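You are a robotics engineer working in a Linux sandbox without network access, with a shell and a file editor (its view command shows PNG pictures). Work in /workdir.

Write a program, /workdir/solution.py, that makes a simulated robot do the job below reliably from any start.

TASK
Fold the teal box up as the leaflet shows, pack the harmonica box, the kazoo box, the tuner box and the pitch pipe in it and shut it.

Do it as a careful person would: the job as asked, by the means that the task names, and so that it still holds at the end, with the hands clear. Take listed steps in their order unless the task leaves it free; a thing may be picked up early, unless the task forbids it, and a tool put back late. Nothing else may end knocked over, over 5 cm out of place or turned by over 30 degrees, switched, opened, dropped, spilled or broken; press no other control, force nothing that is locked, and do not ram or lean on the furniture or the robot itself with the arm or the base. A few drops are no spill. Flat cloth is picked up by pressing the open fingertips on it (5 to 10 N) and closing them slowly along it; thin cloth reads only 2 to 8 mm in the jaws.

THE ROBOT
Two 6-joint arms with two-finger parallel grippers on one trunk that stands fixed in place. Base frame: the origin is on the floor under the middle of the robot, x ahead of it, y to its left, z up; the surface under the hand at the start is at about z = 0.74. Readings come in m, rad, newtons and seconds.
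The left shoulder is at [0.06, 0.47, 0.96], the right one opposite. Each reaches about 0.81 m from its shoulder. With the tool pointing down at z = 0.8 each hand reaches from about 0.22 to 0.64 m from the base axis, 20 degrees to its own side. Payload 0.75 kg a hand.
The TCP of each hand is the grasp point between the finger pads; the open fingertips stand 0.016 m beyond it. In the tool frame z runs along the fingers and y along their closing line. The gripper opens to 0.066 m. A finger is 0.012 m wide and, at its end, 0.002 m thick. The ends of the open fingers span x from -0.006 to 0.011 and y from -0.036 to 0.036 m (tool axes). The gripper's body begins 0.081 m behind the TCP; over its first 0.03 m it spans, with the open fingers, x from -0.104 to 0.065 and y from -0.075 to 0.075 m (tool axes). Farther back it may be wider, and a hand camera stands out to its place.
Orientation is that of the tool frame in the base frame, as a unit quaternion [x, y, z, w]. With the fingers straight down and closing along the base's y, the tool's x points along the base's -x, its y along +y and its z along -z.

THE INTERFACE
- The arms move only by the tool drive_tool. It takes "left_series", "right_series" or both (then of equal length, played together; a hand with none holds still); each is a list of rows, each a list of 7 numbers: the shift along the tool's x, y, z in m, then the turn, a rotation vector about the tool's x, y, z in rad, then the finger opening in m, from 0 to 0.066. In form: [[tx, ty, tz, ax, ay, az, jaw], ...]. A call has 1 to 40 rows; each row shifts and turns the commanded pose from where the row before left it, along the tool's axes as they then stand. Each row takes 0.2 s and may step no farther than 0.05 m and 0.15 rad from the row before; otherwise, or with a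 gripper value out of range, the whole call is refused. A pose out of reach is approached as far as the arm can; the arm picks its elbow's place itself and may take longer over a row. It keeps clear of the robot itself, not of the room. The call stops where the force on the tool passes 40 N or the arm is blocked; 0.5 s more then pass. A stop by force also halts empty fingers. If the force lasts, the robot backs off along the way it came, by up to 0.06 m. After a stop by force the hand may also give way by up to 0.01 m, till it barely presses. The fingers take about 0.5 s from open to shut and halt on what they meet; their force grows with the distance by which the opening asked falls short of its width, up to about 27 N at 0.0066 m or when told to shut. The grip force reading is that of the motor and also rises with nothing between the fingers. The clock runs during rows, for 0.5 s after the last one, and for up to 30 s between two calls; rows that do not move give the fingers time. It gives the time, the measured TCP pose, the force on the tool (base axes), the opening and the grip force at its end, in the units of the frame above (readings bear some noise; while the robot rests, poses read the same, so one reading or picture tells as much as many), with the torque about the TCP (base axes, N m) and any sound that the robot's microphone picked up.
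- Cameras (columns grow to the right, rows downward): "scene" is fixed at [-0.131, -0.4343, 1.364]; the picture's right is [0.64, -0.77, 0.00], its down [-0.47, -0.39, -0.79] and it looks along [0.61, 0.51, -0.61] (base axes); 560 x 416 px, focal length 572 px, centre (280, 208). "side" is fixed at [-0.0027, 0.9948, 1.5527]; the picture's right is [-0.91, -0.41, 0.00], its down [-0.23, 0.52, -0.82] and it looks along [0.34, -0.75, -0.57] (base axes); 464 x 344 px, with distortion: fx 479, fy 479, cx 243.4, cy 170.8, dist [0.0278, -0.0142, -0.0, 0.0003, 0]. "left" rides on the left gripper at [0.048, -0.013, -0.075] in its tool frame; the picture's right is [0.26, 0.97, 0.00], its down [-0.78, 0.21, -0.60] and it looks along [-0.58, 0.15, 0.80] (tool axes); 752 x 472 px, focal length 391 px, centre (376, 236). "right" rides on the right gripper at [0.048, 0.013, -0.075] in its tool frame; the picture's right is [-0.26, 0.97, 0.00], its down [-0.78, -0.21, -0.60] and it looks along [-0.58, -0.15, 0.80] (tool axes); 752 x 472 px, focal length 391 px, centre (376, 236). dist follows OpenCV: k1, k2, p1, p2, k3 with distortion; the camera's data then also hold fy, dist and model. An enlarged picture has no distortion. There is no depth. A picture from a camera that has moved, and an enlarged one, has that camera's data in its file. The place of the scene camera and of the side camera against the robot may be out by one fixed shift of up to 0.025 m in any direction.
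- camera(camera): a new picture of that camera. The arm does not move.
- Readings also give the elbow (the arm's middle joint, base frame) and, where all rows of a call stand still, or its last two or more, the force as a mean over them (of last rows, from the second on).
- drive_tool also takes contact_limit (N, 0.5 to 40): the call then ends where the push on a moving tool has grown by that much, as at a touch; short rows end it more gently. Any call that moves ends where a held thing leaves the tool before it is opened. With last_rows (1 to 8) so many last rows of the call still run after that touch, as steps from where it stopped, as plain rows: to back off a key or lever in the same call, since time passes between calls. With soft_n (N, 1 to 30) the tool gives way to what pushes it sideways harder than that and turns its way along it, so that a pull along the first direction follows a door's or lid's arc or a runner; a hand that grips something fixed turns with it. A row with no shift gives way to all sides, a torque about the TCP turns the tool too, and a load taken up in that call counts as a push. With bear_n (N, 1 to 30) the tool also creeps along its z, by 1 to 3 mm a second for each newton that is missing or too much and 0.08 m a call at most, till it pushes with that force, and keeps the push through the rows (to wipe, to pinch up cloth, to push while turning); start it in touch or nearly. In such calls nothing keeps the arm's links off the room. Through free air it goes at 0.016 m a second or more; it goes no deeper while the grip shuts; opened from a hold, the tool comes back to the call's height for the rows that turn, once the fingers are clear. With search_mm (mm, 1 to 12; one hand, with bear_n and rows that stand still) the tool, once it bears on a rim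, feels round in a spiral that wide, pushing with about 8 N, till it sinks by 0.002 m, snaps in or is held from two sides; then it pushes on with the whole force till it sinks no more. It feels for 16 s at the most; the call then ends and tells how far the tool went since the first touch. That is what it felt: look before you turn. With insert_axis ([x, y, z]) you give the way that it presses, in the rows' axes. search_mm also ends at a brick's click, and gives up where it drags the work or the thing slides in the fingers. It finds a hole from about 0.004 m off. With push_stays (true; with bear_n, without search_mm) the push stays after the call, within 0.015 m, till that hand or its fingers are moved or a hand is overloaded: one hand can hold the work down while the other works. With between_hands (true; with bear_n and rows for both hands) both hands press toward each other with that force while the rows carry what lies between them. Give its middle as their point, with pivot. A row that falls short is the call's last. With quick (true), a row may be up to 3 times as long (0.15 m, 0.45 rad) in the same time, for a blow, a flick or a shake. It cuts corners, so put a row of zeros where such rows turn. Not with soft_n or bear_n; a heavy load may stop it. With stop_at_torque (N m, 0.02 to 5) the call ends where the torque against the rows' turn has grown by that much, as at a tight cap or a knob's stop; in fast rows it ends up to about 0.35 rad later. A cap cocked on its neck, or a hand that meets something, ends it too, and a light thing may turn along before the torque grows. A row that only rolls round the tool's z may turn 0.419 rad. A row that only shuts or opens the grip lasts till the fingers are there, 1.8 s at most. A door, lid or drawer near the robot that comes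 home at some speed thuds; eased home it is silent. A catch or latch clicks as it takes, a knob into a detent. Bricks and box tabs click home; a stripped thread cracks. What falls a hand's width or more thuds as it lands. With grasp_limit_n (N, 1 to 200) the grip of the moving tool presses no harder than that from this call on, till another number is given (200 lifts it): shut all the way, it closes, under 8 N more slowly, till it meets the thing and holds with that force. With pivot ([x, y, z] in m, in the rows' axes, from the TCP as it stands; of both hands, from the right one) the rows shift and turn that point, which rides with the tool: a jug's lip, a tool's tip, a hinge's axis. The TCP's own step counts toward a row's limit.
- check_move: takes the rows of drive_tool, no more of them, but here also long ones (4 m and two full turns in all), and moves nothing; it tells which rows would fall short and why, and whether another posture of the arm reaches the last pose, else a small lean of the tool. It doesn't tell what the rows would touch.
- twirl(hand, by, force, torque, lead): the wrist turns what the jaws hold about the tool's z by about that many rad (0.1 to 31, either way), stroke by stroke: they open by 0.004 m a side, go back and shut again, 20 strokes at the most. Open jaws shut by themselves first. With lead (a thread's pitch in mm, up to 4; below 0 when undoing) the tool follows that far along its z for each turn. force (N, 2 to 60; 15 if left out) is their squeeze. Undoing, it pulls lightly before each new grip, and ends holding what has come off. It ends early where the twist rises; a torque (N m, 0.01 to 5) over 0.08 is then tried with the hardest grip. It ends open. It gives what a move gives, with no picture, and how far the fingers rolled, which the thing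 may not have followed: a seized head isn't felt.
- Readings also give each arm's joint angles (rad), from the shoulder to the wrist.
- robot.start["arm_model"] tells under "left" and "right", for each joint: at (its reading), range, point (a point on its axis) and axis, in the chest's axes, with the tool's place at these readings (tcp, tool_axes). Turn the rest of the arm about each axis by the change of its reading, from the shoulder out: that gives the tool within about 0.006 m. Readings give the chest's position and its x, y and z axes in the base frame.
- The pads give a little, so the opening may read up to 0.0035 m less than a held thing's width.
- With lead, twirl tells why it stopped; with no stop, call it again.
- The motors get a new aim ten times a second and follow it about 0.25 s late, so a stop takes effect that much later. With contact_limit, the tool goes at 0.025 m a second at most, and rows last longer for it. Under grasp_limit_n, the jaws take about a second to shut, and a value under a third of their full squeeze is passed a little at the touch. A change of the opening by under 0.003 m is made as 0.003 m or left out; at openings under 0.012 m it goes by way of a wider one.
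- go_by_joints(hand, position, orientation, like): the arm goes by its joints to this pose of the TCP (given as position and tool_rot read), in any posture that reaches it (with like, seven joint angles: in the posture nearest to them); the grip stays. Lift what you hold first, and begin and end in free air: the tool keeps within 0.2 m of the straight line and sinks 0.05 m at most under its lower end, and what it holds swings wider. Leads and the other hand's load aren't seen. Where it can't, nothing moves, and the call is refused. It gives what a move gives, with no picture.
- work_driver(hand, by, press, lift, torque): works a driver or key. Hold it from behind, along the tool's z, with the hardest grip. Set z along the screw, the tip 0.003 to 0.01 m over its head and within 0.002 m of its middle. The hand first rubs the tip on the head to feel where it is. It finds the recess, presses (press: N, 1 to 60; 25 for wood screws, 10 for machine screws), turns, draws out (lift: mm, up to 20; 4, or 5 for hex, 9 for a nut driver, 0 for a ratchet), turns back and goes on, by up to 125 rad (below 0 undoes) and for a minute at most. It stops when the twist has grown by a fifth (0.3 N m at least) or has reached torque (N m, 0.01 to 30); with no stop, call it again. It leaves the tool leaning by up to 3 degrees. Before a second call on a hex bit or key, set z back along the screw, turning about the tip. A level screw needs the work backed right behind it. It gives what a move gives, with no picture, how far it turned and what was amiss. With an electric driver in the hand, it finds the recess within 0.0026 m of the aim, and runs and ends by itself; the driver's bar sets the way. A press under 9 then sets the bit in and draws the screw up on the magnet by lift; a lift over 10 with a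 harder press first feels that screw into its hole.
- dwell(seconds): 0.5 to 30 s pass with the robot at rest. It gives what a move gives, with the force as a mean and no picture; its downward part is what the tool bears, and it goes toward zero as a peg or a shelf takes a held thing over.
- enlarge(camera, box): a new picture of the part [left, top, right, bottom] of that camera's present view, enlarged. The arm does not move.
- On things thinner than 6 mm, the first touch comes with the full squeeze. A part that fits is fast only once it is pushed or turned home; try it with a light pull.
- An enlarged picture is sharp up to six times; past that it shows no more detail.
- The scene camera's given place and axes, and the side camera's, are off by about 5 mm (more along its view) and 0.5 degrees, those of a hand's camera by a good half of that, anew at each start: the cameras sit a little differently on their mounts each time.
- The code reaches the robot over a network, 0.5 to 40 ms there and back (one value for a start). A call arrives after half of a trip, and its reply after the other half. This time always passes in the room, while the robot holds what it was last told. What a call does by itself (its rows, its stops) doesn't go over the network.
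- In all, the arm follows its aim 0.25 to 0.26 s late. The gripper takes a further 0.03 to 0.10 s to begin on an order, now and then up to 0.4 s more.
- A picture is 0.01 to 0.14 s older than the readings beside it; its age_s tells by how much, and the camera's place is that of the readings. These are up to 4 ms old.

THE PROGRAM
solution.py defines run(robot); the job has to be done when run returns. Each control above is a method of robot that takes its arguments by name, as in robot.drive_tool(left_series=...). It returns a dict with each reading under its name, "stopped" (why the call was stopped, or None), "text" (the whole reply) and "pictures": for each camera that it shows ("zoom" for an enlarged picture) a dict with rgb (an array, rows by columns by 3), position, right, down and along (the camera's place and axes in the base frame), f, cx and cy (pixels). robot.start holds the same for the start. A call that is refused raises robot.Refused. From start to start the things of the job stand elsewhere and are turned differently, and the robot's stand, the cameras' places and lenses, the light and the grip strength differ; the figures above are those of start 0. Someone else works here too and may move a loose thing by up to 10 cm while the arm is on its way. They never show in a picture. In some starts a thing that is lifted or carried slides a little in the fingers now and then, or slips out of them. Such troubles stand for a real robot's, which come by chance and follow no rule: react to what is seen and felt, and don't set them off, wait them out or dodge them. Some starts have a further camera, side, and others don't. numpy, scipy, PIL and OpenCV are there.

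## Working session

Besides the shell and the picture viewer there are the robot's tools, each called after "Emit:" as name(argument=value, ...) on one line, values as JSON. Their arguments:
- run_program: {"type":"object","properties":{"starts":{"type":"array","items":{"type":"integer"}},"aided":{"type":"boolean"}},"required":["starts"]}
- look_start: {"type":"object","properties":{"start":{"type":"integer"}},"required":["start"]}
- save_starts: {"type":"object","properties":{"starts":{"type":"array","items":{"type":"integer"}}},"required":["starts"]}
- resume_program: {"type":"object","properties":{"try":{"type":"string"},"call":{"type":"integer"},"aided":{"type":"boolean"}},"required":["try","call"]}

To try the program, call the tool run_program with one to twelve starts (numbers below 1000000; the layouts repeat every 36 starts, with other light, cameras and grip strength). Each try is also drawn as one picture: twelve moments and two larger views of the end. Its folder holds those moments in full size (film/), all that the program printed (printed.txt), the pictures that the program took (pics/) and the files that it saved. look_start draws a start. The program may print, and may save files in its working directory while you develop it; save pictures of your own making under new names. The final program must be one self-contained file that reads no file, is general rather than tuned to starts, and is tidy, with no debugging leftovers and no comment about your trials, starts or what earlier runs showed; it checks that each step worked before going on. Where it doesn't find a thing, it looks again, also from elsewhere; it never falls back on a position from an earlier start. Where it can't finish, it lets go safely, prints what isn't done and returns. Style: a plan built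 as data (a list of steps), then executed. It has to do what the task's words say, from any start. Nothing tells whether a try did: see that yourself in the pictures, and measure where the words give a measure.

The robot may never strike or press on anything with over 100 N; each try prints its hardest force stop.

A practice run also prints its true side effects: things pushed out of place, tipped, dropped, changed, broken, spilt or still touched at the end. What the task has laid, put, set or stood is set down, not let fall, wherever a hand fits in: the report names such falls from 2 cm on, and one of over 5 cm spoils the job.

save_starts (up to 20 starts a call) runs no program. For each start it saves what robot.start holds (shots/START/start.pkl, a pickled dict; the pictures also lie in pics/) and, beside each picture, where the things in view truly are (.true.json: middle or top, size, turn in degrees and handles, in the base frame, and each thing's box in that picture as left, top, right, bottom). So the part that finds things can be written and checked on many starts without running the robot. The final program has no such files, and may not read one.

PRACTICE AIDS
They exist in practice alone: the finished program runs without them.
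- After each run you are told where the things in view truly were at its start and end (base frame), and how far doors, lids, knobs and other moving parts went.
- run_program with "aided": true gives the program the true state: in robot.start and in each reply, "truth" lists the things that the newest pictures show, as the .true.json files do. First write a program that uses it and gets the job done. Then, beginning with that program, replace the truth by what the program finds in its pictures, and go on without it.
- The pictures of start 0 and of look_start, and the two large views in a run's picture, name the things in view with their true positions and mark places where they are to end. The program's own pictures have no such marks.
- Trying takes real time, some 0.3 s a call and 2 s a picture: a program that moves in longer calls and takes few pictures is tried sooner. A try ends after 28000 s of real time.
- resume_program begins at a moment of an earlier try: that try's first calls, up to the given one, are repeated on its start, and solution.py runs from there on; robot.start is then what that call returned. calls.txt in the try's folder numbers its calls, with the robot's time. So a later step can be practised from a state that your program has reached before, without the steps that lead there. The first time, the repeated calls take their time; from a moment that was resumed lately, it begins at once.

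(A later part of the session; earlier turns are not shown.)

```bash
cd /workdir && for f in runs/051_start*/log.txt runs/048_start*/log.txt; do echo $f; sed -n '/== 4 /,/touch z/p' $f | grep -v "look.* LS=\|touch" | cut -c1-90 | tr '\n' ';' | sed 's/  */ /g; s/the force on the tool passed its lim[a-z]*//g' | cut -c1-700; echo; done
```

```text
runs/051_start11/log.txt
72 == 4 raise the left side box 447,222,38 ;76 look16 l 92/98 | sd1.0 err -2,3,1 ;

runs/051_start15/log.txt
74 == 4 raise the left side box 377,128,8 ;78 look16 l 93/95 | sd1.0 err -9,1,1 ; place [0.404 0.129] 8.578 cost 0 slack [41];85 bears left z 2.6 push 12 F [ 4. -4. 15.];92 look17 l 93/94 box 404,122,10 | sd1.0 err -9,3,-0 ;

runs/051_start19/log.txt
77 == 4 raise the left side box 418,203,2 ;80 look16 l 107/107 | sd0.9 err 3,4,0 ;

runs/051_start36/log.txt
74 == 4 raise the left side box 390,88,-11 ;79 look16 l 104/107 | sd1.0 err 3,3,0 ; place [0.404 0.151] -10.769 cost 63 slack [38];85 bears left z 3.8 push 12 F [ 1. -2. 20.];92 look17 l 97/99 box 392,139,-10 | sd0.9 err 3,3,0 ;

runs/051_start39/log.txt
76 == 4 raise the left side box 475,160,-37 ;80 look16 l 137/144 | sd0.9 err 4,-1,-1 ; place [0.429 0.199] -37.506 cost 67 slack [38];89 bears left z 4.7 push 12 F [-5. 5. 17.];97 look17 l 156/167 box 424,198,-40 | sd0.7 err 4,0,-0 ;

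runs/051_start41/log.txt
72 == 4 raise the left side box 521,236,5 ;76 look16 l 100/102 | sd1.0 err -0,1,1 ; place [0.471 0.247] 5.695 cost 51 slack [40];85 bears left z 5.4 push 12 F [ 5. -3. 14.];92 look17 l 95/96 box 472,251,3 | sd0.9 err -1,1,0 ;

runs/051_start42/log.txt
72 == 4 raise the left side box 417,189,9 ;75 look16 l 109/111 | sd0.9 err -3,-0,0 ;

runs/051_start44/log.txt
77 == 4 raise the left side box 405,213,-18 ;80 look16 l 107/113 | sd0.8 err 5,-3,0 ;

runs/051_start45/log.txt
75 == 4 raise the left side box 377,74,-21 ;79 look16 l 93/95 | sd0.9 err 0,-7,-1 ; place [0.398 0.157] -21.512 cost 91 slack [39];86 bears left z 4.5 push 12 F [ 0. 1. 16.];93 look17 l 119/123 box 387,154,-20 | sd0.8 err 2,-6,-0 ;

runs/051_start48/log.txt
74 == 4 raise the left side box 378,239,-8 ;77 look16 l 85/85 | sd0.8 err -0,-2,-1 ; place [0.404 0.247] -8.675 cost 10 slack [86];85 bears left z 4.7 push 12 F [ 5. -4. 18.]; STOP stopped in row 9 (left hand):  at 40 N (the ;92 look17 l 90/93 | sd0.8 err -1,-3,-1 ; place [0.404 0.246] -8.584 cost 10 slack [86];100 bears left z 4.7 push 12 F [ 4. -2. 19.]; STOP stopped in row 10 (left hand):  at 40 N (the;107 look18 l 74/75 box 385,239,-8 | sd0.8 err -0,-4,-0 ; place [0.404 0.245] -8.403 cost 10 slack [86];114 bears left z 5.2 push 12 F [ 4. -2. 16.]; STOP stopped in row 11 (left hand):  at 40 N (the;118 TROUBLE raise_side:1167 | draw_near:981 Failed('the blank does not slide');127 look19 l 

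runs/051_start53/log.txt
73 == 4 raise the left side box 370,276,-1 ;76 look16 l 99/100 | sd0.8 err -1,3,0 ; place [0.403 0.279] -0.62 cost 0 slack [103];82 bears left z 4.6 push 12 F [ 1. -0. 14.]; STOP stopped in row 7 (left hand):  at 40 N (the ;88 look17 l BAD 17/116 | sd1.3 err 31,4,-1 ;92 look18 l 228/236 | sd0.9 err 0,2,-0 ; place [0.403 0.277] -0.455 cost 0 slack [103];97 bears left z 4.5 push 12 F [ 5. -3. 17.]; STOP stopped in row 7 (left hand):  at 40 N (the ;104 look19 l 100/107 box 376,275,0 | sd0.8 err 0,2,-0 ; place [0.403 0.277] -0.345 cost 0 slack [103];109 bears left z 4.1 push 12 F [-0. 2. 23.]; STOP stopped in row 8 (left hand):  at 40 N (the ;113 TROUBLE box 381,273,0 raise_side:1167 | draw_near

runs/051_start7/log.txt
74 == 4 raise the left side box 395,158,-20 ;77 look16 l 92/93 | sd0.8 err 4,-5,-1 ;

runs/048_start1/log.txt
66 == 4 raise the left side box 447,97,31 ;70 look15 l 93/101 | sd1.2 err 5,2,-0 ; place [0.432 0.119] 30.746 cost 35 slack [39];77 bears left z 3.8 push 12 F [-8. 9. 18.];83 look16 l 96/99 box 425,118,30 | sd1.1 err 4,5,0 ;

runs/048_start12/log.txt
76 == 4 raise the left side box 378,239,-8 ;79 look16 l 92/92 | sd0.8 err -3,-3,-0 ;87 TROUBLE raise_side:1123 | crease:1110 | stroke:1035 | stand:1025 | move:1003 | move:227;97 look18 l 140/140 | sd0.8 err -3,-4,-0 ;103 look19 l 108/109 | sd0.7 err -2,-4,-0 ;111 TROUBLE raise_side:1123 | crease:1110 | stroke:1035 | stand:1025 | move:1003 | move:22;121 look21 l 140/141 | sd0.8 err -3,-4,-1 ;127 look22 l 106/107 | sd0.7 err -3,-4,-0 ;136 TROUBLE raise_side:1123 | crease:1110 | stroke:1035 | stand:1025 | move:1003 | move:22;146 look24 l 141/142 | sd0.8 err -3,-3,-0 ;152 look25 l 108/111 | sd0.7 err -3,-3,-0 ;160 TROUBLE raise_side:1123 | crease:1110 | stroke:1035 | stand:1025 | move:1003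 | mov

runs/048_start13/log.txt
76 == 4 raise the left side box 501,277,28 ;80 look16 l 103/106 | sd1.1 err -5,2,1 ;

runs/048_start16/log.txt
74 == 4 raise the left side box 358,197,19 ;78 look16 l 92/96 | sd0.9 err -3,2,1 ;83 TROUBLE raise_side:1123 | crease:1110 | stroke:1035 | stand:1024 | settle:264 | play:21;93 look18 l 127/129 | sd0.9 err -3,1,1 LS+13;98 look19 l 101/104 | sd0.8 err -2,2,1 LS+13;106 TROUBLE raise_side:1123 | crease:1110 | stroke:1035 | stand:1025 | move:1003 | move:22;110 look21 l 128/131 | sd0.9 err -3,2,1 LS+13;115 look22 l 102/105 | sd0.8 err -3,2,1 LS+13;124 TROUBLE raise_side:1123 | crease:1110 | stroke:1035 | stand:1025 | move:1003 | move:22;127 look24 l 134/136 | sd0.9 err -3,2,1 LS+12;133 look25 l 99/102 | sd0.8 err -3,2,1 LS+13;140 TROUBLE raise_side:1123 | crease:1110 | stroke:1035 | stand:1025 | m

runs/048_start17/log.txt
75 == 4 raise the left side box 370,276,-1 ;78 look16 l 98/99 | sd0.8 err 1,2,1 ;87 TROUBLE raise_side:1123 | crease:1110 | stroke:1035 | stand:1025 | move:1003 | move:227;97 look18 l 134/135 | sd0.8 err 1,2,0 ;102 look19 l 102/102 | sd0.7 err 1,2,0 ;110 TROUBLE raise_side:1123 | crease:1110 | stroke:1035 | stand:1025 | move:1003 | move:22;120 look21 l 161/162 | sd0.8 err 1,2,1 ;125 look22 l 98/99 | sd0.7 err 1,2,0 ;132 TROUBLE raise_side:1123 | crease:1110 | stroke:1035 | stand:1025 | move:1003 | move:22;142 look24 l 155/158 | sd0.8 err 1,2,0 ;148 look25 l 103/103 | sd0.7 err 1,2,0 ;156 TROUBLE raise_side:1123 | crease:1110 | stroke:1035 | stand:1025 | move:1003 | move:22;FAILED run:1838 | 

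runs/048_start3/log.txt
77 == 4 raise the left side box 475,160,-37 ;80 look16 l 141/144 | sd0.9 err 4,-0,-1 ; place [0.429 0.205] -37.595 cost 68 slack [40];90 bears left z 3.8 push 12 F [-0. -1. 19.];97 look17 l 165/171 box 422,204,-40 | sd0.7 err 3,-1,-1 ;

runs/048_start4/log.txt
73 == 4 raise the left side box 423,163,20 ;77 look16 l 92/96 | sd1.1 err 2,-2,-1 ;

runs/048_start5/log.txt
74 == 4 raise the left side box 521,236,5 ;78 look16 l 100/100 | sd1.0 err 0,1,1 ; place [0.471 0.247] 5.599 cost 52 slack [40];87 bears left z 3.7 push 12 F [ 9. -5. 17.];94 look17 l 92/92 box 472,249,2 | sd0.9 err -1,-0,1 ;

runs/048_start6/log.txt
73 == 4 raise the left side box 417,189,9 ;77 look16 l 106/109 | sd0.9 err -1,0,0 ;

runs/048_start7/log.txt
74 == 4 raise the left side box 395,158,-20 ;78 look16 l 93/93 | sd0.8 err 3,-6,-1 ;

runs/048_start8/log.txt
76 == 4 raise the left side box 405,213,-18 ;79 look16 l 101/104 | sd0.8 err 4,-3,-0 ;

runs/048_start9/log.txt
74 == 4 raise the left side box 377,74,-21 ;78 look16 l 89/89 | sd0.9 err -0,-6,-0 ; place [0.377 0.128] -21.287 cost 65 slack [37];84 bears left z 4.6 push 12 F [-8. 10. 21.];91 look17 l 99/99 box 369,125,-21 | sd0.8 err 1,-5,-0 ;
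```

```bash
cd /workdir && cat runs/052*/printed.txt | cut -c1-400; echo; cat runs/053*/printed.txt | cut -c1-500
```

```text
held left miss [0.1 1.2 0.6] F [4.8, -3.9, 27.8] right miss [ 1.1 -0.5  4.6] F [6.0, 4.6, 0.0]
above left miss [0.1 1.2 0.6] F [3.7, -4.3, 27.8] right miss [7.2 5.2 5.8] F [2.9, 1.9, 4.9]
clock: 19.8
left_position: [0.3611, 0.2002, 0.7599]
left_tool_rot: [0.36, 0.933, 0.002, 0.001]
left_ft_force: [4.0, -3.1, 27.7]
left_ft_torque: [0.29, 0.17, -0.08]
left_finger_gap: 0.0
left_grip_force: 25.3
left_joint angles: [0.733, 0.546, 0.0, 1.876, -0.007, 0.721, 0.0]
left_elbow: [0.2139, 0.332, 1.1851]
right_position: [0.2597, -0.3368, 0.7454]
right_tool_rot: [-0.289, 0.957, -0.006, -0.024]
right_ft_force: [3.0, 1.9, 5.5]
right_ft_torque: [-0.1, 0.23, -0.06]
right_finger_gap: 0.0
right_grip_force: 25.7
right_joint angles: [0.586, 0.311, 0.0, 2.487, 0.007, 0.393, -0.009]
right_elbow: [0.184, -0.3879, 1.2268]
right joints allow a turn about the tool's z of: [2.967, -2.967]
chest position:
stopped left miss [-0.6  1.7  0.2] F [4.0, -3.1, 27.7] right miss [-12.4  -8.  -10.7] F [3.0, 1.9, 5.5]
later left miss [-0.6  1.7  0.2] F [2.6, -3.5, 27.4] right miss [-12.4  -8.  -10.7] F [2.1, 1.0, 4.5]
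left aim below pose [ 15.51242223 -13.58009448  21.96829546] moved [-0.63196633  0.56900764 -0.39596944]
left up left miss [-0.7  2.3  1.4] F [-0.5, 0.0, -8.2] right miss [-13.2  -8.5 -10.9] F [1.5, 1.9, 4.8]
held left miss [-0.5  0.4 -1.2] F [5.9, -5.7, 27.4] right miss [-0.9 -0.6 -0.9] F [0.1, -0.2, 3.1]
above left miss [-0.2  0.1 -0.4] F [4.9, -4.6, 27.6] right miss [ 1.  -0.5  1.3] F [2.4, 1.0, 4.8]
clock: 37.4
left_position: [0.3616, 0.1988, 0.7601]
left_tool_rot: [0.357, 0.934, 0.0, 0.001]
left_ft_force: [4.6, -4.1, 27.8]
left_ft_torque: [0.34, 0.26, -0.02]
left_finger_gap: 0.0
left_grip_force: 26.0
left_joint angles: [0.733, 0.548, 0.0, 1.871, -0.002, 0.721, 0.003]
left_elbow: [0.2141, 0.3309, 1.1851]
right_position: [0.2548, -0.3411, 0.7413]
right_tool_rot: [-0.287, 0.957, -0.01, -0.032]
right_ft_force: [2.1, 0.4, 3.1]
right_ft_torque: [0.09, -0.18, 0.05]
right_finger_gap: 0.0
right_grip_force: 26.1
right_joint angles: [0.586, 0.323, 0.0, 2.496, -0.005, 0.389, 0.007]
right_elbow: [0.186, -0.3859, 1.2259]
right joints allow a turn about the tool's z of: [2.967, -2.967]
chest position
stopped left miss [ 0.3  0.1 -0.4] F [4.6, -4.1, 27.8] right miss [-17.  -12.2 -14.4] F [2.1, 0.4, 3.1]
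later left miss [ 0.3  0.1 -0.4] F [3.5, -3.9, 26.8] right miss [-17.  -12.2 -14.4] F [1.9, 0.1, 2.6]
left aim below pose [10.54632617 -9.04196269 15.02578247] moved [ 0.47345426 -0.07160746  0.0005711 ]
left up left miss [ 1.2 -1.1  0.6] F [-1.5, 0.5, -8.5] right miss [-18.1 -12.9 -15. ] F [0.4, 0.2, 2.7]

held left miss [-0.5  1.3  0.2] F [9.3, -4.9, 28.0] right miss [ 1.6 -0.1  4.6] F [5.5, 5.0, 1.0]
above left miss [-0.8  1.4 -0.2] F [7.3, -5.1, 27.7] right miss [1.9 3.6 9.8] F [-10.7, -16.5, 3.2]
stopped in row 11 (right hand): the force on the tool passed its limit at 40 N (the readings are from after the stop); the commanded pose is now the measured one
stopped left miss [-0.4  0.5  0.6] F [-0.2, -0.9, 3.3] right miss [0. 0. 0.] F [-0.9, -1.7, 0.6]
later left miss [-0.4  0.5  0.6] F [0.1, 0.4, 2.7] right miss [ 0.3 -0.2  0. ] F [-0.1, -1.1, -0.1]
left aim below pose [ 16.21401042 -11.01715895  19.94521573] moved [ 0.43482363 -0.84417425  0.7941993 ]
left up left miss [10.9 -4.6 21.8] F [-0.7, -0.7, -6.9] right miss [ 0.4 -0.3  0. ] F [-0.4, -0.7, 0.8]
held left miss [ 0.   0.4 -0. ] F [0.9, -0.7, 31.6] right miss [-0.3 -0.4 -1.6] F [-0.3, 0.1, 3.2]
above left miss [-0.7  0.8 -0.4] F [0.7, -0.7, 30.7] right miss [-0.9 -0.3 -1.1] F [2.0, 2.7, 4.6]
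stopped in row 3 (right hand): the force on the tool changed by as much as was asked; the commanded pose now lies on the row's line, as far along as the tool got
stopped left miss [-0.4  0.5  0.4] F [0.7, -0.9, 2.8] right miss [0. 0. 0.] F [5.0, 7.6, 0.1]
later left miss [-0.4  0.5  0.4] F [-0.5, -0.8, 1.6] right miss [-0.   0.5  1.2] F [4.9, 5.9, 0.7]
left aim below pose [10.92433545 -5.57583595 14.30245209] moved [ 0.28053712 -0.31446271  0.79125846]
left up left miss [13.2 -7.3 22.8] F [-0.4, 0.8, -8.3] right miss [-0.2  0.3  0.7] F [4.6, 7.2, 0.1]
```

```bash
cd /workdir && grep -n "def drive_tool" -A75 lsim.py | cut -c1-220
```

```text
136:    def drive_tool(s,left_series=None,right_series=None,contact_limit=None,grasp_limit_n=None,**k):
137-        ser={h:np.array(v) for h,v in(('left',left_series),('right',right_series)) if v is not None}
138-        F0={h:s.wrench(h)[:3] for h in ser}; n1={h:s.rng.normal(0,CFG['noise'],6)*[.7,1,1,1,1,1] for h in ser}
139-        for h in ser:
140-            assert len(ser[h])<=40 and np.linalg.norm(ser[h][:,:3],axis=1).max()<=0.05 and np.linalg.norm(ser[h][:,3:6],axis=1).max()<=0.15 and 0<=ser[h][:,6].min() and ser[h][:,6].max()<=0.0660001,(h,np.linalg.norm(
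141-            if grasp_limit_n: s.flim[h]=min(CFG['grip'],grasp_limit_n)
142-        for i in range(len(next(iter(ser.values())))):
143-            qs={}
144-            for h,v in ser.items():
145-                p,R=s.cmd[h]; s.cmd[h]=(p+R@v[i,:3],R@turn(v[i,3:6])); q1=s.arm[h].ik(*s.cmd[h],s.qa[h]); qs[h]=(s.qa[h],q1,s.jaw[h])
146-                s.noise[h]+=(n1[h]-s.noise[h])*min(1,np.abs(q1-s.qa[h]).max()/0.02); s.mid[h],half=s.arm[h].lag(q1); s.m.dof_frictionloss[s.m.joint(h+'1').dofadr[0]]=half[1]*KP[1]
147-            n=4 if not contact_limit else max(4,int(max(np.linalg.norm(v[i,:3]) for v in ser.values())/0.025/0.05))
148-            for u in np.arange(1,n+1)/n:
149-                for h,(q0,q1,j0) in qs.items(): s.qa[h]=q0+(q1-q0)*u; s.jaw[h]=ser[h][i,6]
150-                s.tick(0.05)
151-                for h in ser:
152-                    F=s.wrench(h)[:3]
153-                    if np.linalg.norm(F)>40 or (contact_limit and np.linalg.norm(F-F0[h])>contact_limit):
154-                        for g in ser: s.qa[g]=s.q(g)-s.mid[g]; s.cmd[g]=s.arm[g].fk(s.qa[g])
155-                        why=' '.join(c for c in s.contacts().split() if 'left' in c or 'right' in c); s.tick(0.5); return s.reply('force %.0f row %d/%d %s %s'%(np.linalg.norm(F),i+1,len(ser[h]),why,s.q(h).round(2)))
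156-            if getattr(s,'trace',0) and i%s.trace==0: print('  row',i,'t%.1f'%s.d.time,' '.join('%s=%.0f'%(SH[k],v) for k,v in s.angles().items() if abs(v)>2),'gap %.1f'%(1000*s.d.qpos[s.jq[h]+6:s.jq[h]+8].sum()),s.c
157-            if getattr(s,'hook',None): s.hook(i)
158-            if all(np.abs(v[i,:6]).max()<1e-9 for v in ser.values()): s.tick(0.3)
159-        s.tick(0.5); return s.reply()
160-    def drag(s,h):
161-        a=s.m.joint(h+'0').dofadr[0]; return -np.linalg.solve(s.arm[h].jacobian(s.q(h))[2].T,KP*0.1*s.d.qvel[a:a+6])[:3]
162-    def check_move(s,**k): return {'text':'ok'}
163-    def go_by_joints(s,hand,position,orientation,like):
164-        h=hand; s.cmd[h]=(np.array(position),Rot.from_quat(orientation).as_matrix()); q0=s.qa[h]; q1=s.arm[h].ik(*s.cmd[h],np.delete(like,2)); n=int(np.abs(q1-q0).max()/0.05)+1
165-        for u in np.arange(1,n+1)/n: s.qa[h]=q0+(q1-q0)*u; s.tick(0.05)
166-        s.mid[h]=s.arm[h].lag(q1)[0]; s.tick(0.5); return s.reply()
167-    def dwell(s,seconds): s.tick(min(seconds,1)); return s.reply()
168-    def camera(s,camera):
169-        r=s.reply(); c=dict(s.st0['pictures'][camera]); r['pictures']={camera:c}
170-        if camera in HANDS:
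171-            D=Rot.from_quat(r[camera+'_tool_rot']).as_matrix()@Rot.from_quat(s.st0[camera+'_tool_rot']).as_matrix().T
172-            c['position']=r[camera+'_position']+D@(c['position']-np.array(s.st0[camera+'_position']))
173-            for k in('right','down','along'): c[k]=D@c[k]
174-        return r
175-    def enlarge(s,camera,box): r=s.reply(); r['pictures']={'zoom':s.start['pictures'][camera]}; return r
176-    def draw(s,at,az,el,span,label='',W=300,H=230):
177-        """Orthographic view toward azimuth az (deg), looking down by el."""
178-        R=Rz(az); f=R@[np.cos(np.radians(el)),0,-np.sin(np.radians(el))]; r=R@[0,-1,0]; M=np.array([r,np.cross(f,r),f]); sc=W/span
179-        im=np.full((H,W,3),235,np.uint8); Z=np.full((H,W),9e9); ID=np.zeros((H,W),int); n=0; yy,xx=np.mgrid[:H,:W]
180-        if abs(el)<3: im[int(H/2+(at[2]-0.74)*sc):]=170
181-        for b,v,col,faces,name in s.hulls:
182-            if abs(el)<10 and (name.endswith(('box','pipe','board'))) and np.linalg.norm(s.d.xpos[b]-s.d.body('base').xpos)>0.09: continue
183-            if any(k in name for k in getattr(s,'hide',())): continue
184-            Rb=s.d.xmat[b].reshape(3,3); P=(v@Rb.T+s.d.xpos[b]-at)@M.T*sc+[W/2,H/2,0]
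185-            for e,tris in faces:
186-                nn=M@Rb@e; n+=1
187-                if nn[2]>-1e-3: continue
188-                p=P[np.unique(tris)]; x0,y0=np.maximum(p[:,:2].min(0).astype(int)-1,0); x1,y1=np.minimum(p[:,:2].max(0).astype(int)+2,[W,H])
189-                if x1<=x0 or y1<=y0: continue
190-                mk=np.zeros((y1-y0,x1-x0),np.uint8); cv2.fillConvexPoly(mk,cv2.convexHull(np.round((p[:,:2]-[x0,y0])*16).astype(np.int32)),1,shift=4)
191-                sl=(slice(y0,y1),slice(x0,x1)); z=np.clip(p[0,2]-(nn[0]*(xx[sl]-p[0,0])+nn[1]*(yy[sl]-p[0,1]))/nn[2],p[:,2].min(),p[:,2].max())
192-                k=(mk>0)&(z<Z[sl]); Z[sl][k]=z[k]; ID[sl][k]=n; im[sl][k]=np.clip(np.array(col)*(0.9+0.45*abs(nn@unit([.3,-.6,-.7]))),0,255)
193-        e=(ID!=np.roll(ID,1,0))|(ID!=np.roll(ID,1,1)); im[e]=im[e]//2
194-        cv2.putText(im,label,(3,12),cv2.FONT_HERSHEY_SIMPLEX,0.42,(0,0,200),1); im[-1]=0; im[:,-1]=0; s.frames.append(im)
195-    def cut(s,at,yaw,span,label='',zs=(0.008,0.030,0.046),W=250,H=200):
196-        """Top view: sections of everything at a few heights."""
197-        im=np.full((H,W,3),245,np.uint8); R=Rz(yaw); sc=W/span
198-        for z,w in [(0.0015,0)]+list(zip(zs,(1,1,2))):
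199-            for b,v,col,faces,name in s.hulls:
200-                P=v@s.d.xmat[b].reshape(3,3).T+s.d.xpos[b]; h=P[:,2]-0.74-z; a,c=P[h>0],P[h<=0]
201-                if not len(a) or not len(c): continue
202-                u=(h[h>0][:,None]/(h[h>0][:,None]-h[h<=0][None]))[...,None]; Q=((a[:,None]*(1-u)+c[None]*u).reshape(-1,3)-at)@R
203-                q=cv2.convexHull(np.round((Q[:,:2]*[sc,-sc]+[W/2,H/2])*16).astype(np.int32))
204-                cv2.polylines(im,[q],True,(200,200,200) if w==0 else tuple(int(x*(1.6 if w==1 else 0.8)) for x in col),1,cv2.LINE_AA,4)
205-        cv2.putText(im,label,(3,12),cv2.FONT_HERSHEY_SIMPLEX,0.42,(0,0,200),1); im[-1]=0; im[:,-1]=0; s.frames.append(im)
206-    def save(s,cols=5):
207-        F=s.frames
208-        if F: F=F+[F[0]*0]*(-len(F)%cols); cv2.imwrite('/workdir/tmp/l.png',np.vstack([np.hstack(F[i:i+cols]) for i in range(0,len(F),cols)]))
209-if __name__=='__main__':
210-    import runpy,time,traceback
211-    t=time.time(); wd='/workdir/tmp/w'+os.environ.get('W',''); os.makedirs(wd,exist_ok=True); os.chdir(wd); M=runpy.run_path(os.environ.get('SOL','/workdir/solution.py')); box=eval(os.environ.get('BOX','None'))
```

```bash
cd /workdir && for f in runs/051_start*/log.txt; do awk -v f=$f '/^[0-9]+ == /{step=$3} /STOP/{s=$0; getline n; print substr(f,15,3), "step", step, substr(s,17,75), "=>", substr(n,1,70)} /astray/{print substr(f,15,3), "step", step, $0}' $f; done | grep -v "step 4 " | sed 's/the force on the tool passed its limit//' | cut -c1-170
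```

```text
11/ step 9 in row 12 (left hand): the held thing left the tool; the commanded pose is  =>    STOP stopped in row 2 (left hand): the held thing left the tool; th
15/ step 9 in row 1 (right hand):  at 40 N (the  => 570   up 14,33 FW=10 WT=37 IW=11 r F[-3 -5 -6] miss[ 1 -2  1]
15/ step 13 in row 3 (left hand):  at 44 N (the r => 910 look61 l 130/130 LW=36 | LW=36~0.6 sd0.9 err -8,2,0 
15/ step 15 in row 11 (left hand):  at 40 N (the  => 1099   fold 78 box 419,111,4 FL=61 gap 41.8 of 47.8
19/ step 2     astray right [ 2.836  5.112 15.55 ]
19/ step 9 in row 12 (left hand): the held thing left the tool; the commanded pose is  =>    STOP stopped in row 3 (left hand): the held thing left the tool; th
19/ step 15 in row 11 (left hand):  at 40 N (the  => 1043   fold 78 FL=74 gap 48.6 of 47.9
39/ step 9 in row 9 (left hand): the held thing left the tool; the commanded pose is n =>    STOP stopped in row 3 (left hand): the held thing left the tool; th
39/ step 13 in row 8 (left hand):  at 40 N (the r => 890   fold 76 LW=49 gap 55.1 of 48.3
39/ step 13 in row 10 (left hand):  at 46 N (the  => 952   laid 166 box 422,118,3 LW=155 
39/ step 13 in row 5 (left hand):  at 44 N (the r => 962 look62 l 170/175 LW=90 | LW=90~0.5 sd0.9 err 4,1,0 
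39/ step 15 in row 11 (left hand):  at 40 N (the  => 1115   fold 78 FL=67 gap 50.7 of 48.3
41/ step 9 in row 1 (right hand):  at 40 N (the  => 591   up 13,33 FW=9 WT=35 IW=10 r F[-2 -4 -8] miss[ 2 -4  0]
41/ step 13 in row 11 (left hand):  at 40 N (the  => 910   fold 77 LW=64 gap 50.2 of 47.9
41/ step 15 in row 10 (left hand):  at 40 N (the  => 1104   fold 78 FL=64 gap 50.2 of 48.0
41/ step 17 in row 8 (right hand): the held thing left the tool; the commanded pose is  =>    spot83 harmonica box cell 4 merit 0.64 err [7. 6.] -4 z 0.783 tilt 
42/ step 9 in row 15 (left hand): the held thing left the tool; the commanded pose is  => 615   down box 375,200,1 FW=90 IW=70 z 17.7
42/ step 13 in row 11 (left hand):  at 40 N (the  => 816   fold 76 LW=69 gap 47.0 of 47.1
42/ step 13 in row 15 (left hand):  at 40 N (the  => 835   fold 122 LW=121 gap 24.5 of 26.0
44/ step 13 in row 11 (left hand):  at 40 N (the  => 830   fold 73 LW=65 gap 48.0 of 47.7
44/ step 13 in row 13 (left hand):  at 40 N (the  => 853   fold 109 LW=97 gap 37.4 of 33.2
45/ step 9 in row 12 (left hand): the held thing left the tool; the commanded pose is  => 660   down box 370,189,0 FW=90 WT=96 IW=62 z 16.5
45/ step 13 in row 2 (left hand):  at 40 N (the r => 851 look59 l 118/119 box 435,120,2 LW=34 | LW=34~0.6 sd1.0 err 4,-5,-1
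48/ step 9 in row 1 (right hand):  at 40 N (the  => 660   up 13,40 FW=14 WT=22 IW=32 r F[ -6 -14   1] miss[ 2 -2  1]
48/ step 9 in row 3 (right hand):  at 40 N (the  => 776   bears box 375,245,1 right z 55.8 push 19 F [ 2.  0. 26.]
48/ step 9 in row 12 (left hand): the held thing left the tool; the commanded pose is  => 883   down box 371,230,0 tilt44 LS=81 RS=72 LF=78 RF=69 WT=36 IW=61 z 
48/ step 9 in row 14 (left hand):  at 47 N (the  => 1088   down LS=88 RS=87 FW=41 RF=85 WT=28 IW=87 z 54.6
53/ step 9 in row 12 (left hand): the held thing left the tool; the commanded pose is  => 746   down box 350,251,1 FW=89 WT=97 IW=62 z 19.8
53/ step 13 in row 2 (left hand):  at 44 N (the r => 942 look67 l 131/135 LW=13 | LW=13~1.0 sd1.0 err 0,2,0 
53/ step 13 in row 9 (left hand):  at 40 N (the r => 956   fold 75 LW=51 gap 53.8 of 48.4
53/ step 13 in row 8 (left hand):  at 40 N (the r => 981   fold 87 LW=60 gap 49.7 of 42.1
53/ step 13 in row 7 (left hand):  at 40 N (the r =>     touch z 0.6 press 25 F 33 u -0.8 gap 57.7 of 58.6 grip 8
53/ step 13 in row 8 (left hand):  at 40 N (the r => 1005   fold 92 LW=58 gap 51.0 of 40.8
53/ step 13 in row 12 (left hand):  at 40 N (the  => 1027   fold 115 LW=101 gap 34.1 of 30.0
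7/l step 9 in row 9 (left hand): the held thing left the tool; the commanded pose is n => 595   down box 365,204,0 FW=89 WT=97 IW=62 z 13.5
7/l step 13 in row 6 (left hand):  at 43 N (the r =>     touch z 1.5 press 22 F 28 u -1.3 gap 59.7 of 62.1 grip 12
7/l step 13 in row 10 (left hand):  at 40 N (the  => 777   fold 74 LW=61 gap 50.8 of 48.2
```

```bash
cd /workdir && for s in 15 41 48 53 11 42; do echo "=== $s"; grep "board at" runs/051_start$s/log.txt; sed -n '/== 9 /,/ up /p' runs/051_start$s/log.txt | cut -c1-150 | head -14; tail -1 runs/051_start$s/log.txt; done
```

```text
=== 15
board at [ 0.427 -0.176] 0 err [-5.  0.] 1.0
526 == 9 raise the front wall and roll the inner wall over box 378,201,0 LS=82 RS=82 LF=76 RF=77 LB=-7 RB=-5 WT=15 
    place [0.375 0.195] 0 cost 0 slack [59, 59]
531 look41 l 103/106 | LS=82~0.2 sd0.6 err -9,2,0 
544 look42 l 102/107 box 387,190,0 | LS=80~0.3 sd1.2 err -9,2,0 
549 look43 l 191/201 | FW=0~0.3 IW=15~1.1 sd0.9 err -9,2,1 
559   bears left z 5.8 push 23 F [ 1. -2. 18.]
   STOP stopped in row 1 (right hand): the force on the tool passed its limit at 40 N (the readings are from after the
570   up 14,33 FW=10 WT=37 IW=11 r F[-3 -5 -6] miss[ 1 -2  1]
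right [ 8.5 -4.9  4.4 -9.1 19.7 25.1  4.3  2.2 -3.8 -2.1  2.4  0.2]
=== 41
board at [ 0.442 -0.113] 16 err [ 1. -1.] 2.0
547 == 9 raise the front wall and roll the inner wall over box 377,203,-2 LS=82 RS=83 LF=77 RF=76 LB=-9 RB=-8 WT=14 
    place [0.375 0.195] 0 cost 0 slack [59, 58]
552 look42 l 109/111 | LS=82~0.2 sd0.6 err -1,1,0 
565 look43 l 132/134 box 375,193,-1 | LS=82~0.3 sd1.2 err -0,1,1 
570 look44 l 224/243 | FW=-0~0.3 IW=14~1.1 sd0.7 err -0,1,1 
581   bears left z 7.0 push 23 F [ 6. -6. 17.]
   STOP stopped in row 1 (right hand): the force on the tool passed its limit at 40 N (the readings are from after the
591   up 13,33 FW=9 WT=35 IW=10 r F[-2 -4 -8] miss[ 2 -4  0]
right [  5.9  -3.5   4.4  -7.4 -15.1  55.7   0.8   1.2   3.3   3.1   0.6   0.7]
=== 48
board at [ 0.457 -0.104] -88 err [-6. -5.] -1.0
617 == 9 raise the front wall and roll the inner wall over box 372,250,0 LS=84 RS=80 LF=76 RF=76 LB=-13 WT=7 IW=14 
    place [0.375 0.235] 0 cost 40 slack [24, 85]
622 look48 l 133/135 | LS=84~0.2 sd0.6 err -0,-2,-0 
634 look49 l 142/144 box 374,239,1 | LS=84~0.3 sd1.2 err -1,-2,-1 
639 look50 l 230/239 | FW=-0~0.3 IW=21~1.1 sd0.7 err -1,-2,-1 
649   bears left z 6.7 push 23 F [ 6. -5. 21.]
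   STOP stopped in row 1 (right hand): the force on the tool passed its limit at 40 N (the readings are from after the
660   up 13,40 FW=14 WT=22 IW=32 r F[ -6 -14   1] miss[ 2 -2  1]
right [-35.   -9.9   8.3  50.6  54.  -33.7  -1.3  -1.8   0.6  -6.9   1.8  -0.3]
=== 53
board at [ 0.424 -0.065] -24 err [2. 1.] 0.0
656 == 9 raise the front wall and roll the inner wall over box 365,249,3 LS=83 RS=85 LF=76 RF=77 LB=-8 RB=-12 WT=17 
    place [0.355 0.245] 0 cost 54 slack [22, 106]
661 look52 l 121/122 | LS=83~0.2 sd0.6 err 0,2,-0 
676 look53 l 131/131 box 353,243,1 | LS=82~0.3 sd1.1 err 0,2,-1 
681 look54 l 213/225 | FW=0~0.3 IW=20~1.1 sd0.7 err 0,2,-0 
690   bears left z 7.0 push 23 F [-2. -3. 24.]
701   up 14,38 FW=15 WT=35 IW=11 r F[-3 -9 -3] miss[ 1 -1  0]
right [ -5.8   2.4  -6.1  25.   -7.3 -23.4  -0.4  -0.6  -0.4  -3.2  -4.5  -0.4]
=== 11
board at [ 0.43  -0.122] 16 err [5. 3.] 1.0
528 == 9 raise the front wall and roll the inner wall over box 372,197,-1 LS=83 RS=84 LF=77 RF=77 LB=-10 RB=-9 WT=17 
    place [0.375 0.195] 0 cost 0 slack [59, 59]
533 look41 l 113/114 | LS=83~0.2 sd0.6 err -0,3,1 
548 look42 l 111/112 box 378,192,0 | LS=83~0.3 sd1.2 err -1,4,0 
552 look43 l 189/234 | FW=0~0.3 IW=17~1.1 sd0.8 err -1,3,0 
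564   bears left z 6.6 push 23 F [ 5. -4. 18.]
574   up 14,36 FW=13 WT=39 IW=9 r F[ 0 -3 -9] miss[ 3 -1  3]
right [ 12.5  10.6 -18.2 -28.1  -1.9  12.4   1.8   0.4  -4.9   5.    1.8   0.2]
=== 42
board at [ 0.421 -0.092] 0 err [-2. -1.] 0.0
530 == 9 raise the front wall and roll the inner wall over box 372,202,1 LS=83 RS=85 LF=76 RF=76 LB=-11 RB=-11 WT=16 
    place [0.375 0.195] 0 cost 0 slack [59, 58]
535 look41 l 121/125 | LS=83~0.2 sd0.6 err -2,0,-0 
548 look42 l 117/122 box 377,195,1 | LS=83~0.3 sd1.2 err -2,1,-0 
553 look43 l 201/226 | FW=0~0.3 IW=19~1.1 sd0.8 err -2,0,-0 
563   bears left z 6.6 push 23 F [-0. -0. 23.]
573   up 14,37 FW=15 WT=36 IW=11 r F[-1 -2 -8] miss[ 3 -1  2]
right [ 2.5 -2.7 -3.3  4.9 12.9 50.  -0.1  0.2  0.1  0.5  5.2  0.7]
```

```bash
cd /workdir && for s in 53 39; do sed -n '/== 13 /,/== 14 /p' runs/051_start$s/log.txt | cut -c1-130; done
```

```text
885 == 13 fold the left wing box 443,145,5 LS=91 RS=90 FW=89 LF=90 RF=90 LB=90 RB=88 WT=91 IW=88 
890 look65 l 138/142 | LW=-0~0.7 sd0.8 err 0,1,0 
    touch z 0.7 press 26 F 22 u -2.9 gap 59.3 of 61.6 grip 13
909   fold 38 box 439,145,5 gap 43.4 of 56.5
916 look66 l 141/143 | LW=0~1.5 sd1.0 err 0,2,0 
    touch z 0.1 press 19 F 22 u -0.8 gap 58.2 of 59.4 grip 12
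936   fold 38 LW=37 gap 55.1 of 55.5
   STOP stopped in row 2 (left hand): the force on the tool passed its limit at 44 N (the readings are from after the 
942 look67 l 131/135 LW=13 | LW=13~1.0 sd1.0 err 0,2,0 
    touch z 0.7 press 28 F 27 u -1.5 gap 59.5 of 61.0 grip 9
   STOP stopped in row 9 (left hand): the force on the tool passed its limit at 40 N (the readings are from after the 
956   fold 75 LW=51 gap 53.8 of 48.4
965 look68 l 126/130 LW=23 | LW=23~0.8 sd1.0 err 1,3,-0 
    touch z 0.6 press 28 F 25 u -1.1 gap 56.4 of 58.4 grip 8
   STOP stopped in row 8 (left hand): the force on the tool passed its limit at 40 N (the readings are from after the 
981   fold 87 LW=60 gap 49.7 of 42.1
989 look69 l 126/133 box 444,142,4 LW=25 | LW=24~0.7 sd1.0 err 2,2,-0 
   STOP stopped in row 7 (left hand): the force on the tool passed its limit at 40 N (the readings are from after the 
    touch z 0.6 press 25 F 33 u -0.8 gap 57.7 of 58.6 grip 8
   STOP stopped in row 8 (left hand): the force on the tool passed its limit at 40 N (the readings are from after the 
1005   fold 92 LW=58 gap 51.0 of 40.8
1014 look70 l 123/128 box 448,141,3 LW=33 | LW=33~0.6 sd1.0 err 1,2,-0 
    touch z 0.6 press 29 F 28 u -0.2 gap 56.7 of 59.4 grip 6
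   STOP stopped in row 12 (left hand): the force on the tool passed its limit at 40 N (the readings are from after the
1027   fold 115 LW=101 gap 34.1 of 30.0
1035 look71 l 136/140 LW=52 | LW=52~0.5 sd1.0 err 0,2,0 
1049   laid 166 LW=167 
1058 look72 l 187/196 LW=93 | LW=93~0.5 sd1.0 err 0,2,0 
1058 == 14 fold the right wing box 446,143,2 LS=91 RS=90 FW=89 LF=90 RF=90 LB=90 RB=88 WT=91 IW=88 LW=93 
843 == 13 fold the left wing box 426,119,4 LS=90 RS=90 FW=89 LF=90 RF=90 LB=88 RB=87 WT=93 IW=86 
848 look57 l 131/140 | LW=-0~0.7 sd0.7 err 5,0,0 
    touch z 1.8 press 24 F 23 u -2.0 gap 58.5 of 60.8 grip 12
864   fold 38 LW=38 gap 55.1 of 55.8
871 look58 l 117/121 LW=14 | LW=12~1.1 sd0.9 err 4,1,0 
    touch z 1.1 press 26 F 26 u -0.9 gap 60.2 of 62.1 grip 10
   STOP stopped in row 8 (left hand): the force on the tool passed its limit at 40 N (the readings are from after the 
890   fold 76 LW=49 gap 55.1 of 48.3
899 look59 l 126/130 LW=22 | LW=22~0.8 sd0.9 err 5,1,1 
    touch z 1.3 press 23 F 22 u -0.9 gap 57.8 of 60.1 grip 8
910   fold 88 LW=99 gap 35.4 of 42.6
919 look60 l 124/126 LW=46 | LW=47~0.5 sd0.9 err 5,0,1 
    touch z 1.3 press 24 F 26 u -1.0 gap 54.7 of 60.8 grip 3
930   fold 105 LW=105 gap 33.3 of 34.9
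937 look61 l 119/125 LW=54 | LW=54~0.5 sd0.9 err 4,0,1 
   STOP stopped in row 10 (left hand): the force on the tool passed its limit at 46 N (the readings are from after the
952   laid 166 box 422,118,3 LW=155 
   STOP stopped in row 5 (left hand): the force on the tool passed its limit at 44 N (the readings are from after the 
962 look62 l 170/175 LW=90 | LW=90~0.5 sd0.9 err 4,1,0 
962 == 14 fold the right wing box 424,119,4 LS=90 RS=90 FW=89 LF=90 RF=90 LB=88 RB=87 WT=93 IW=86 LW=90 
```

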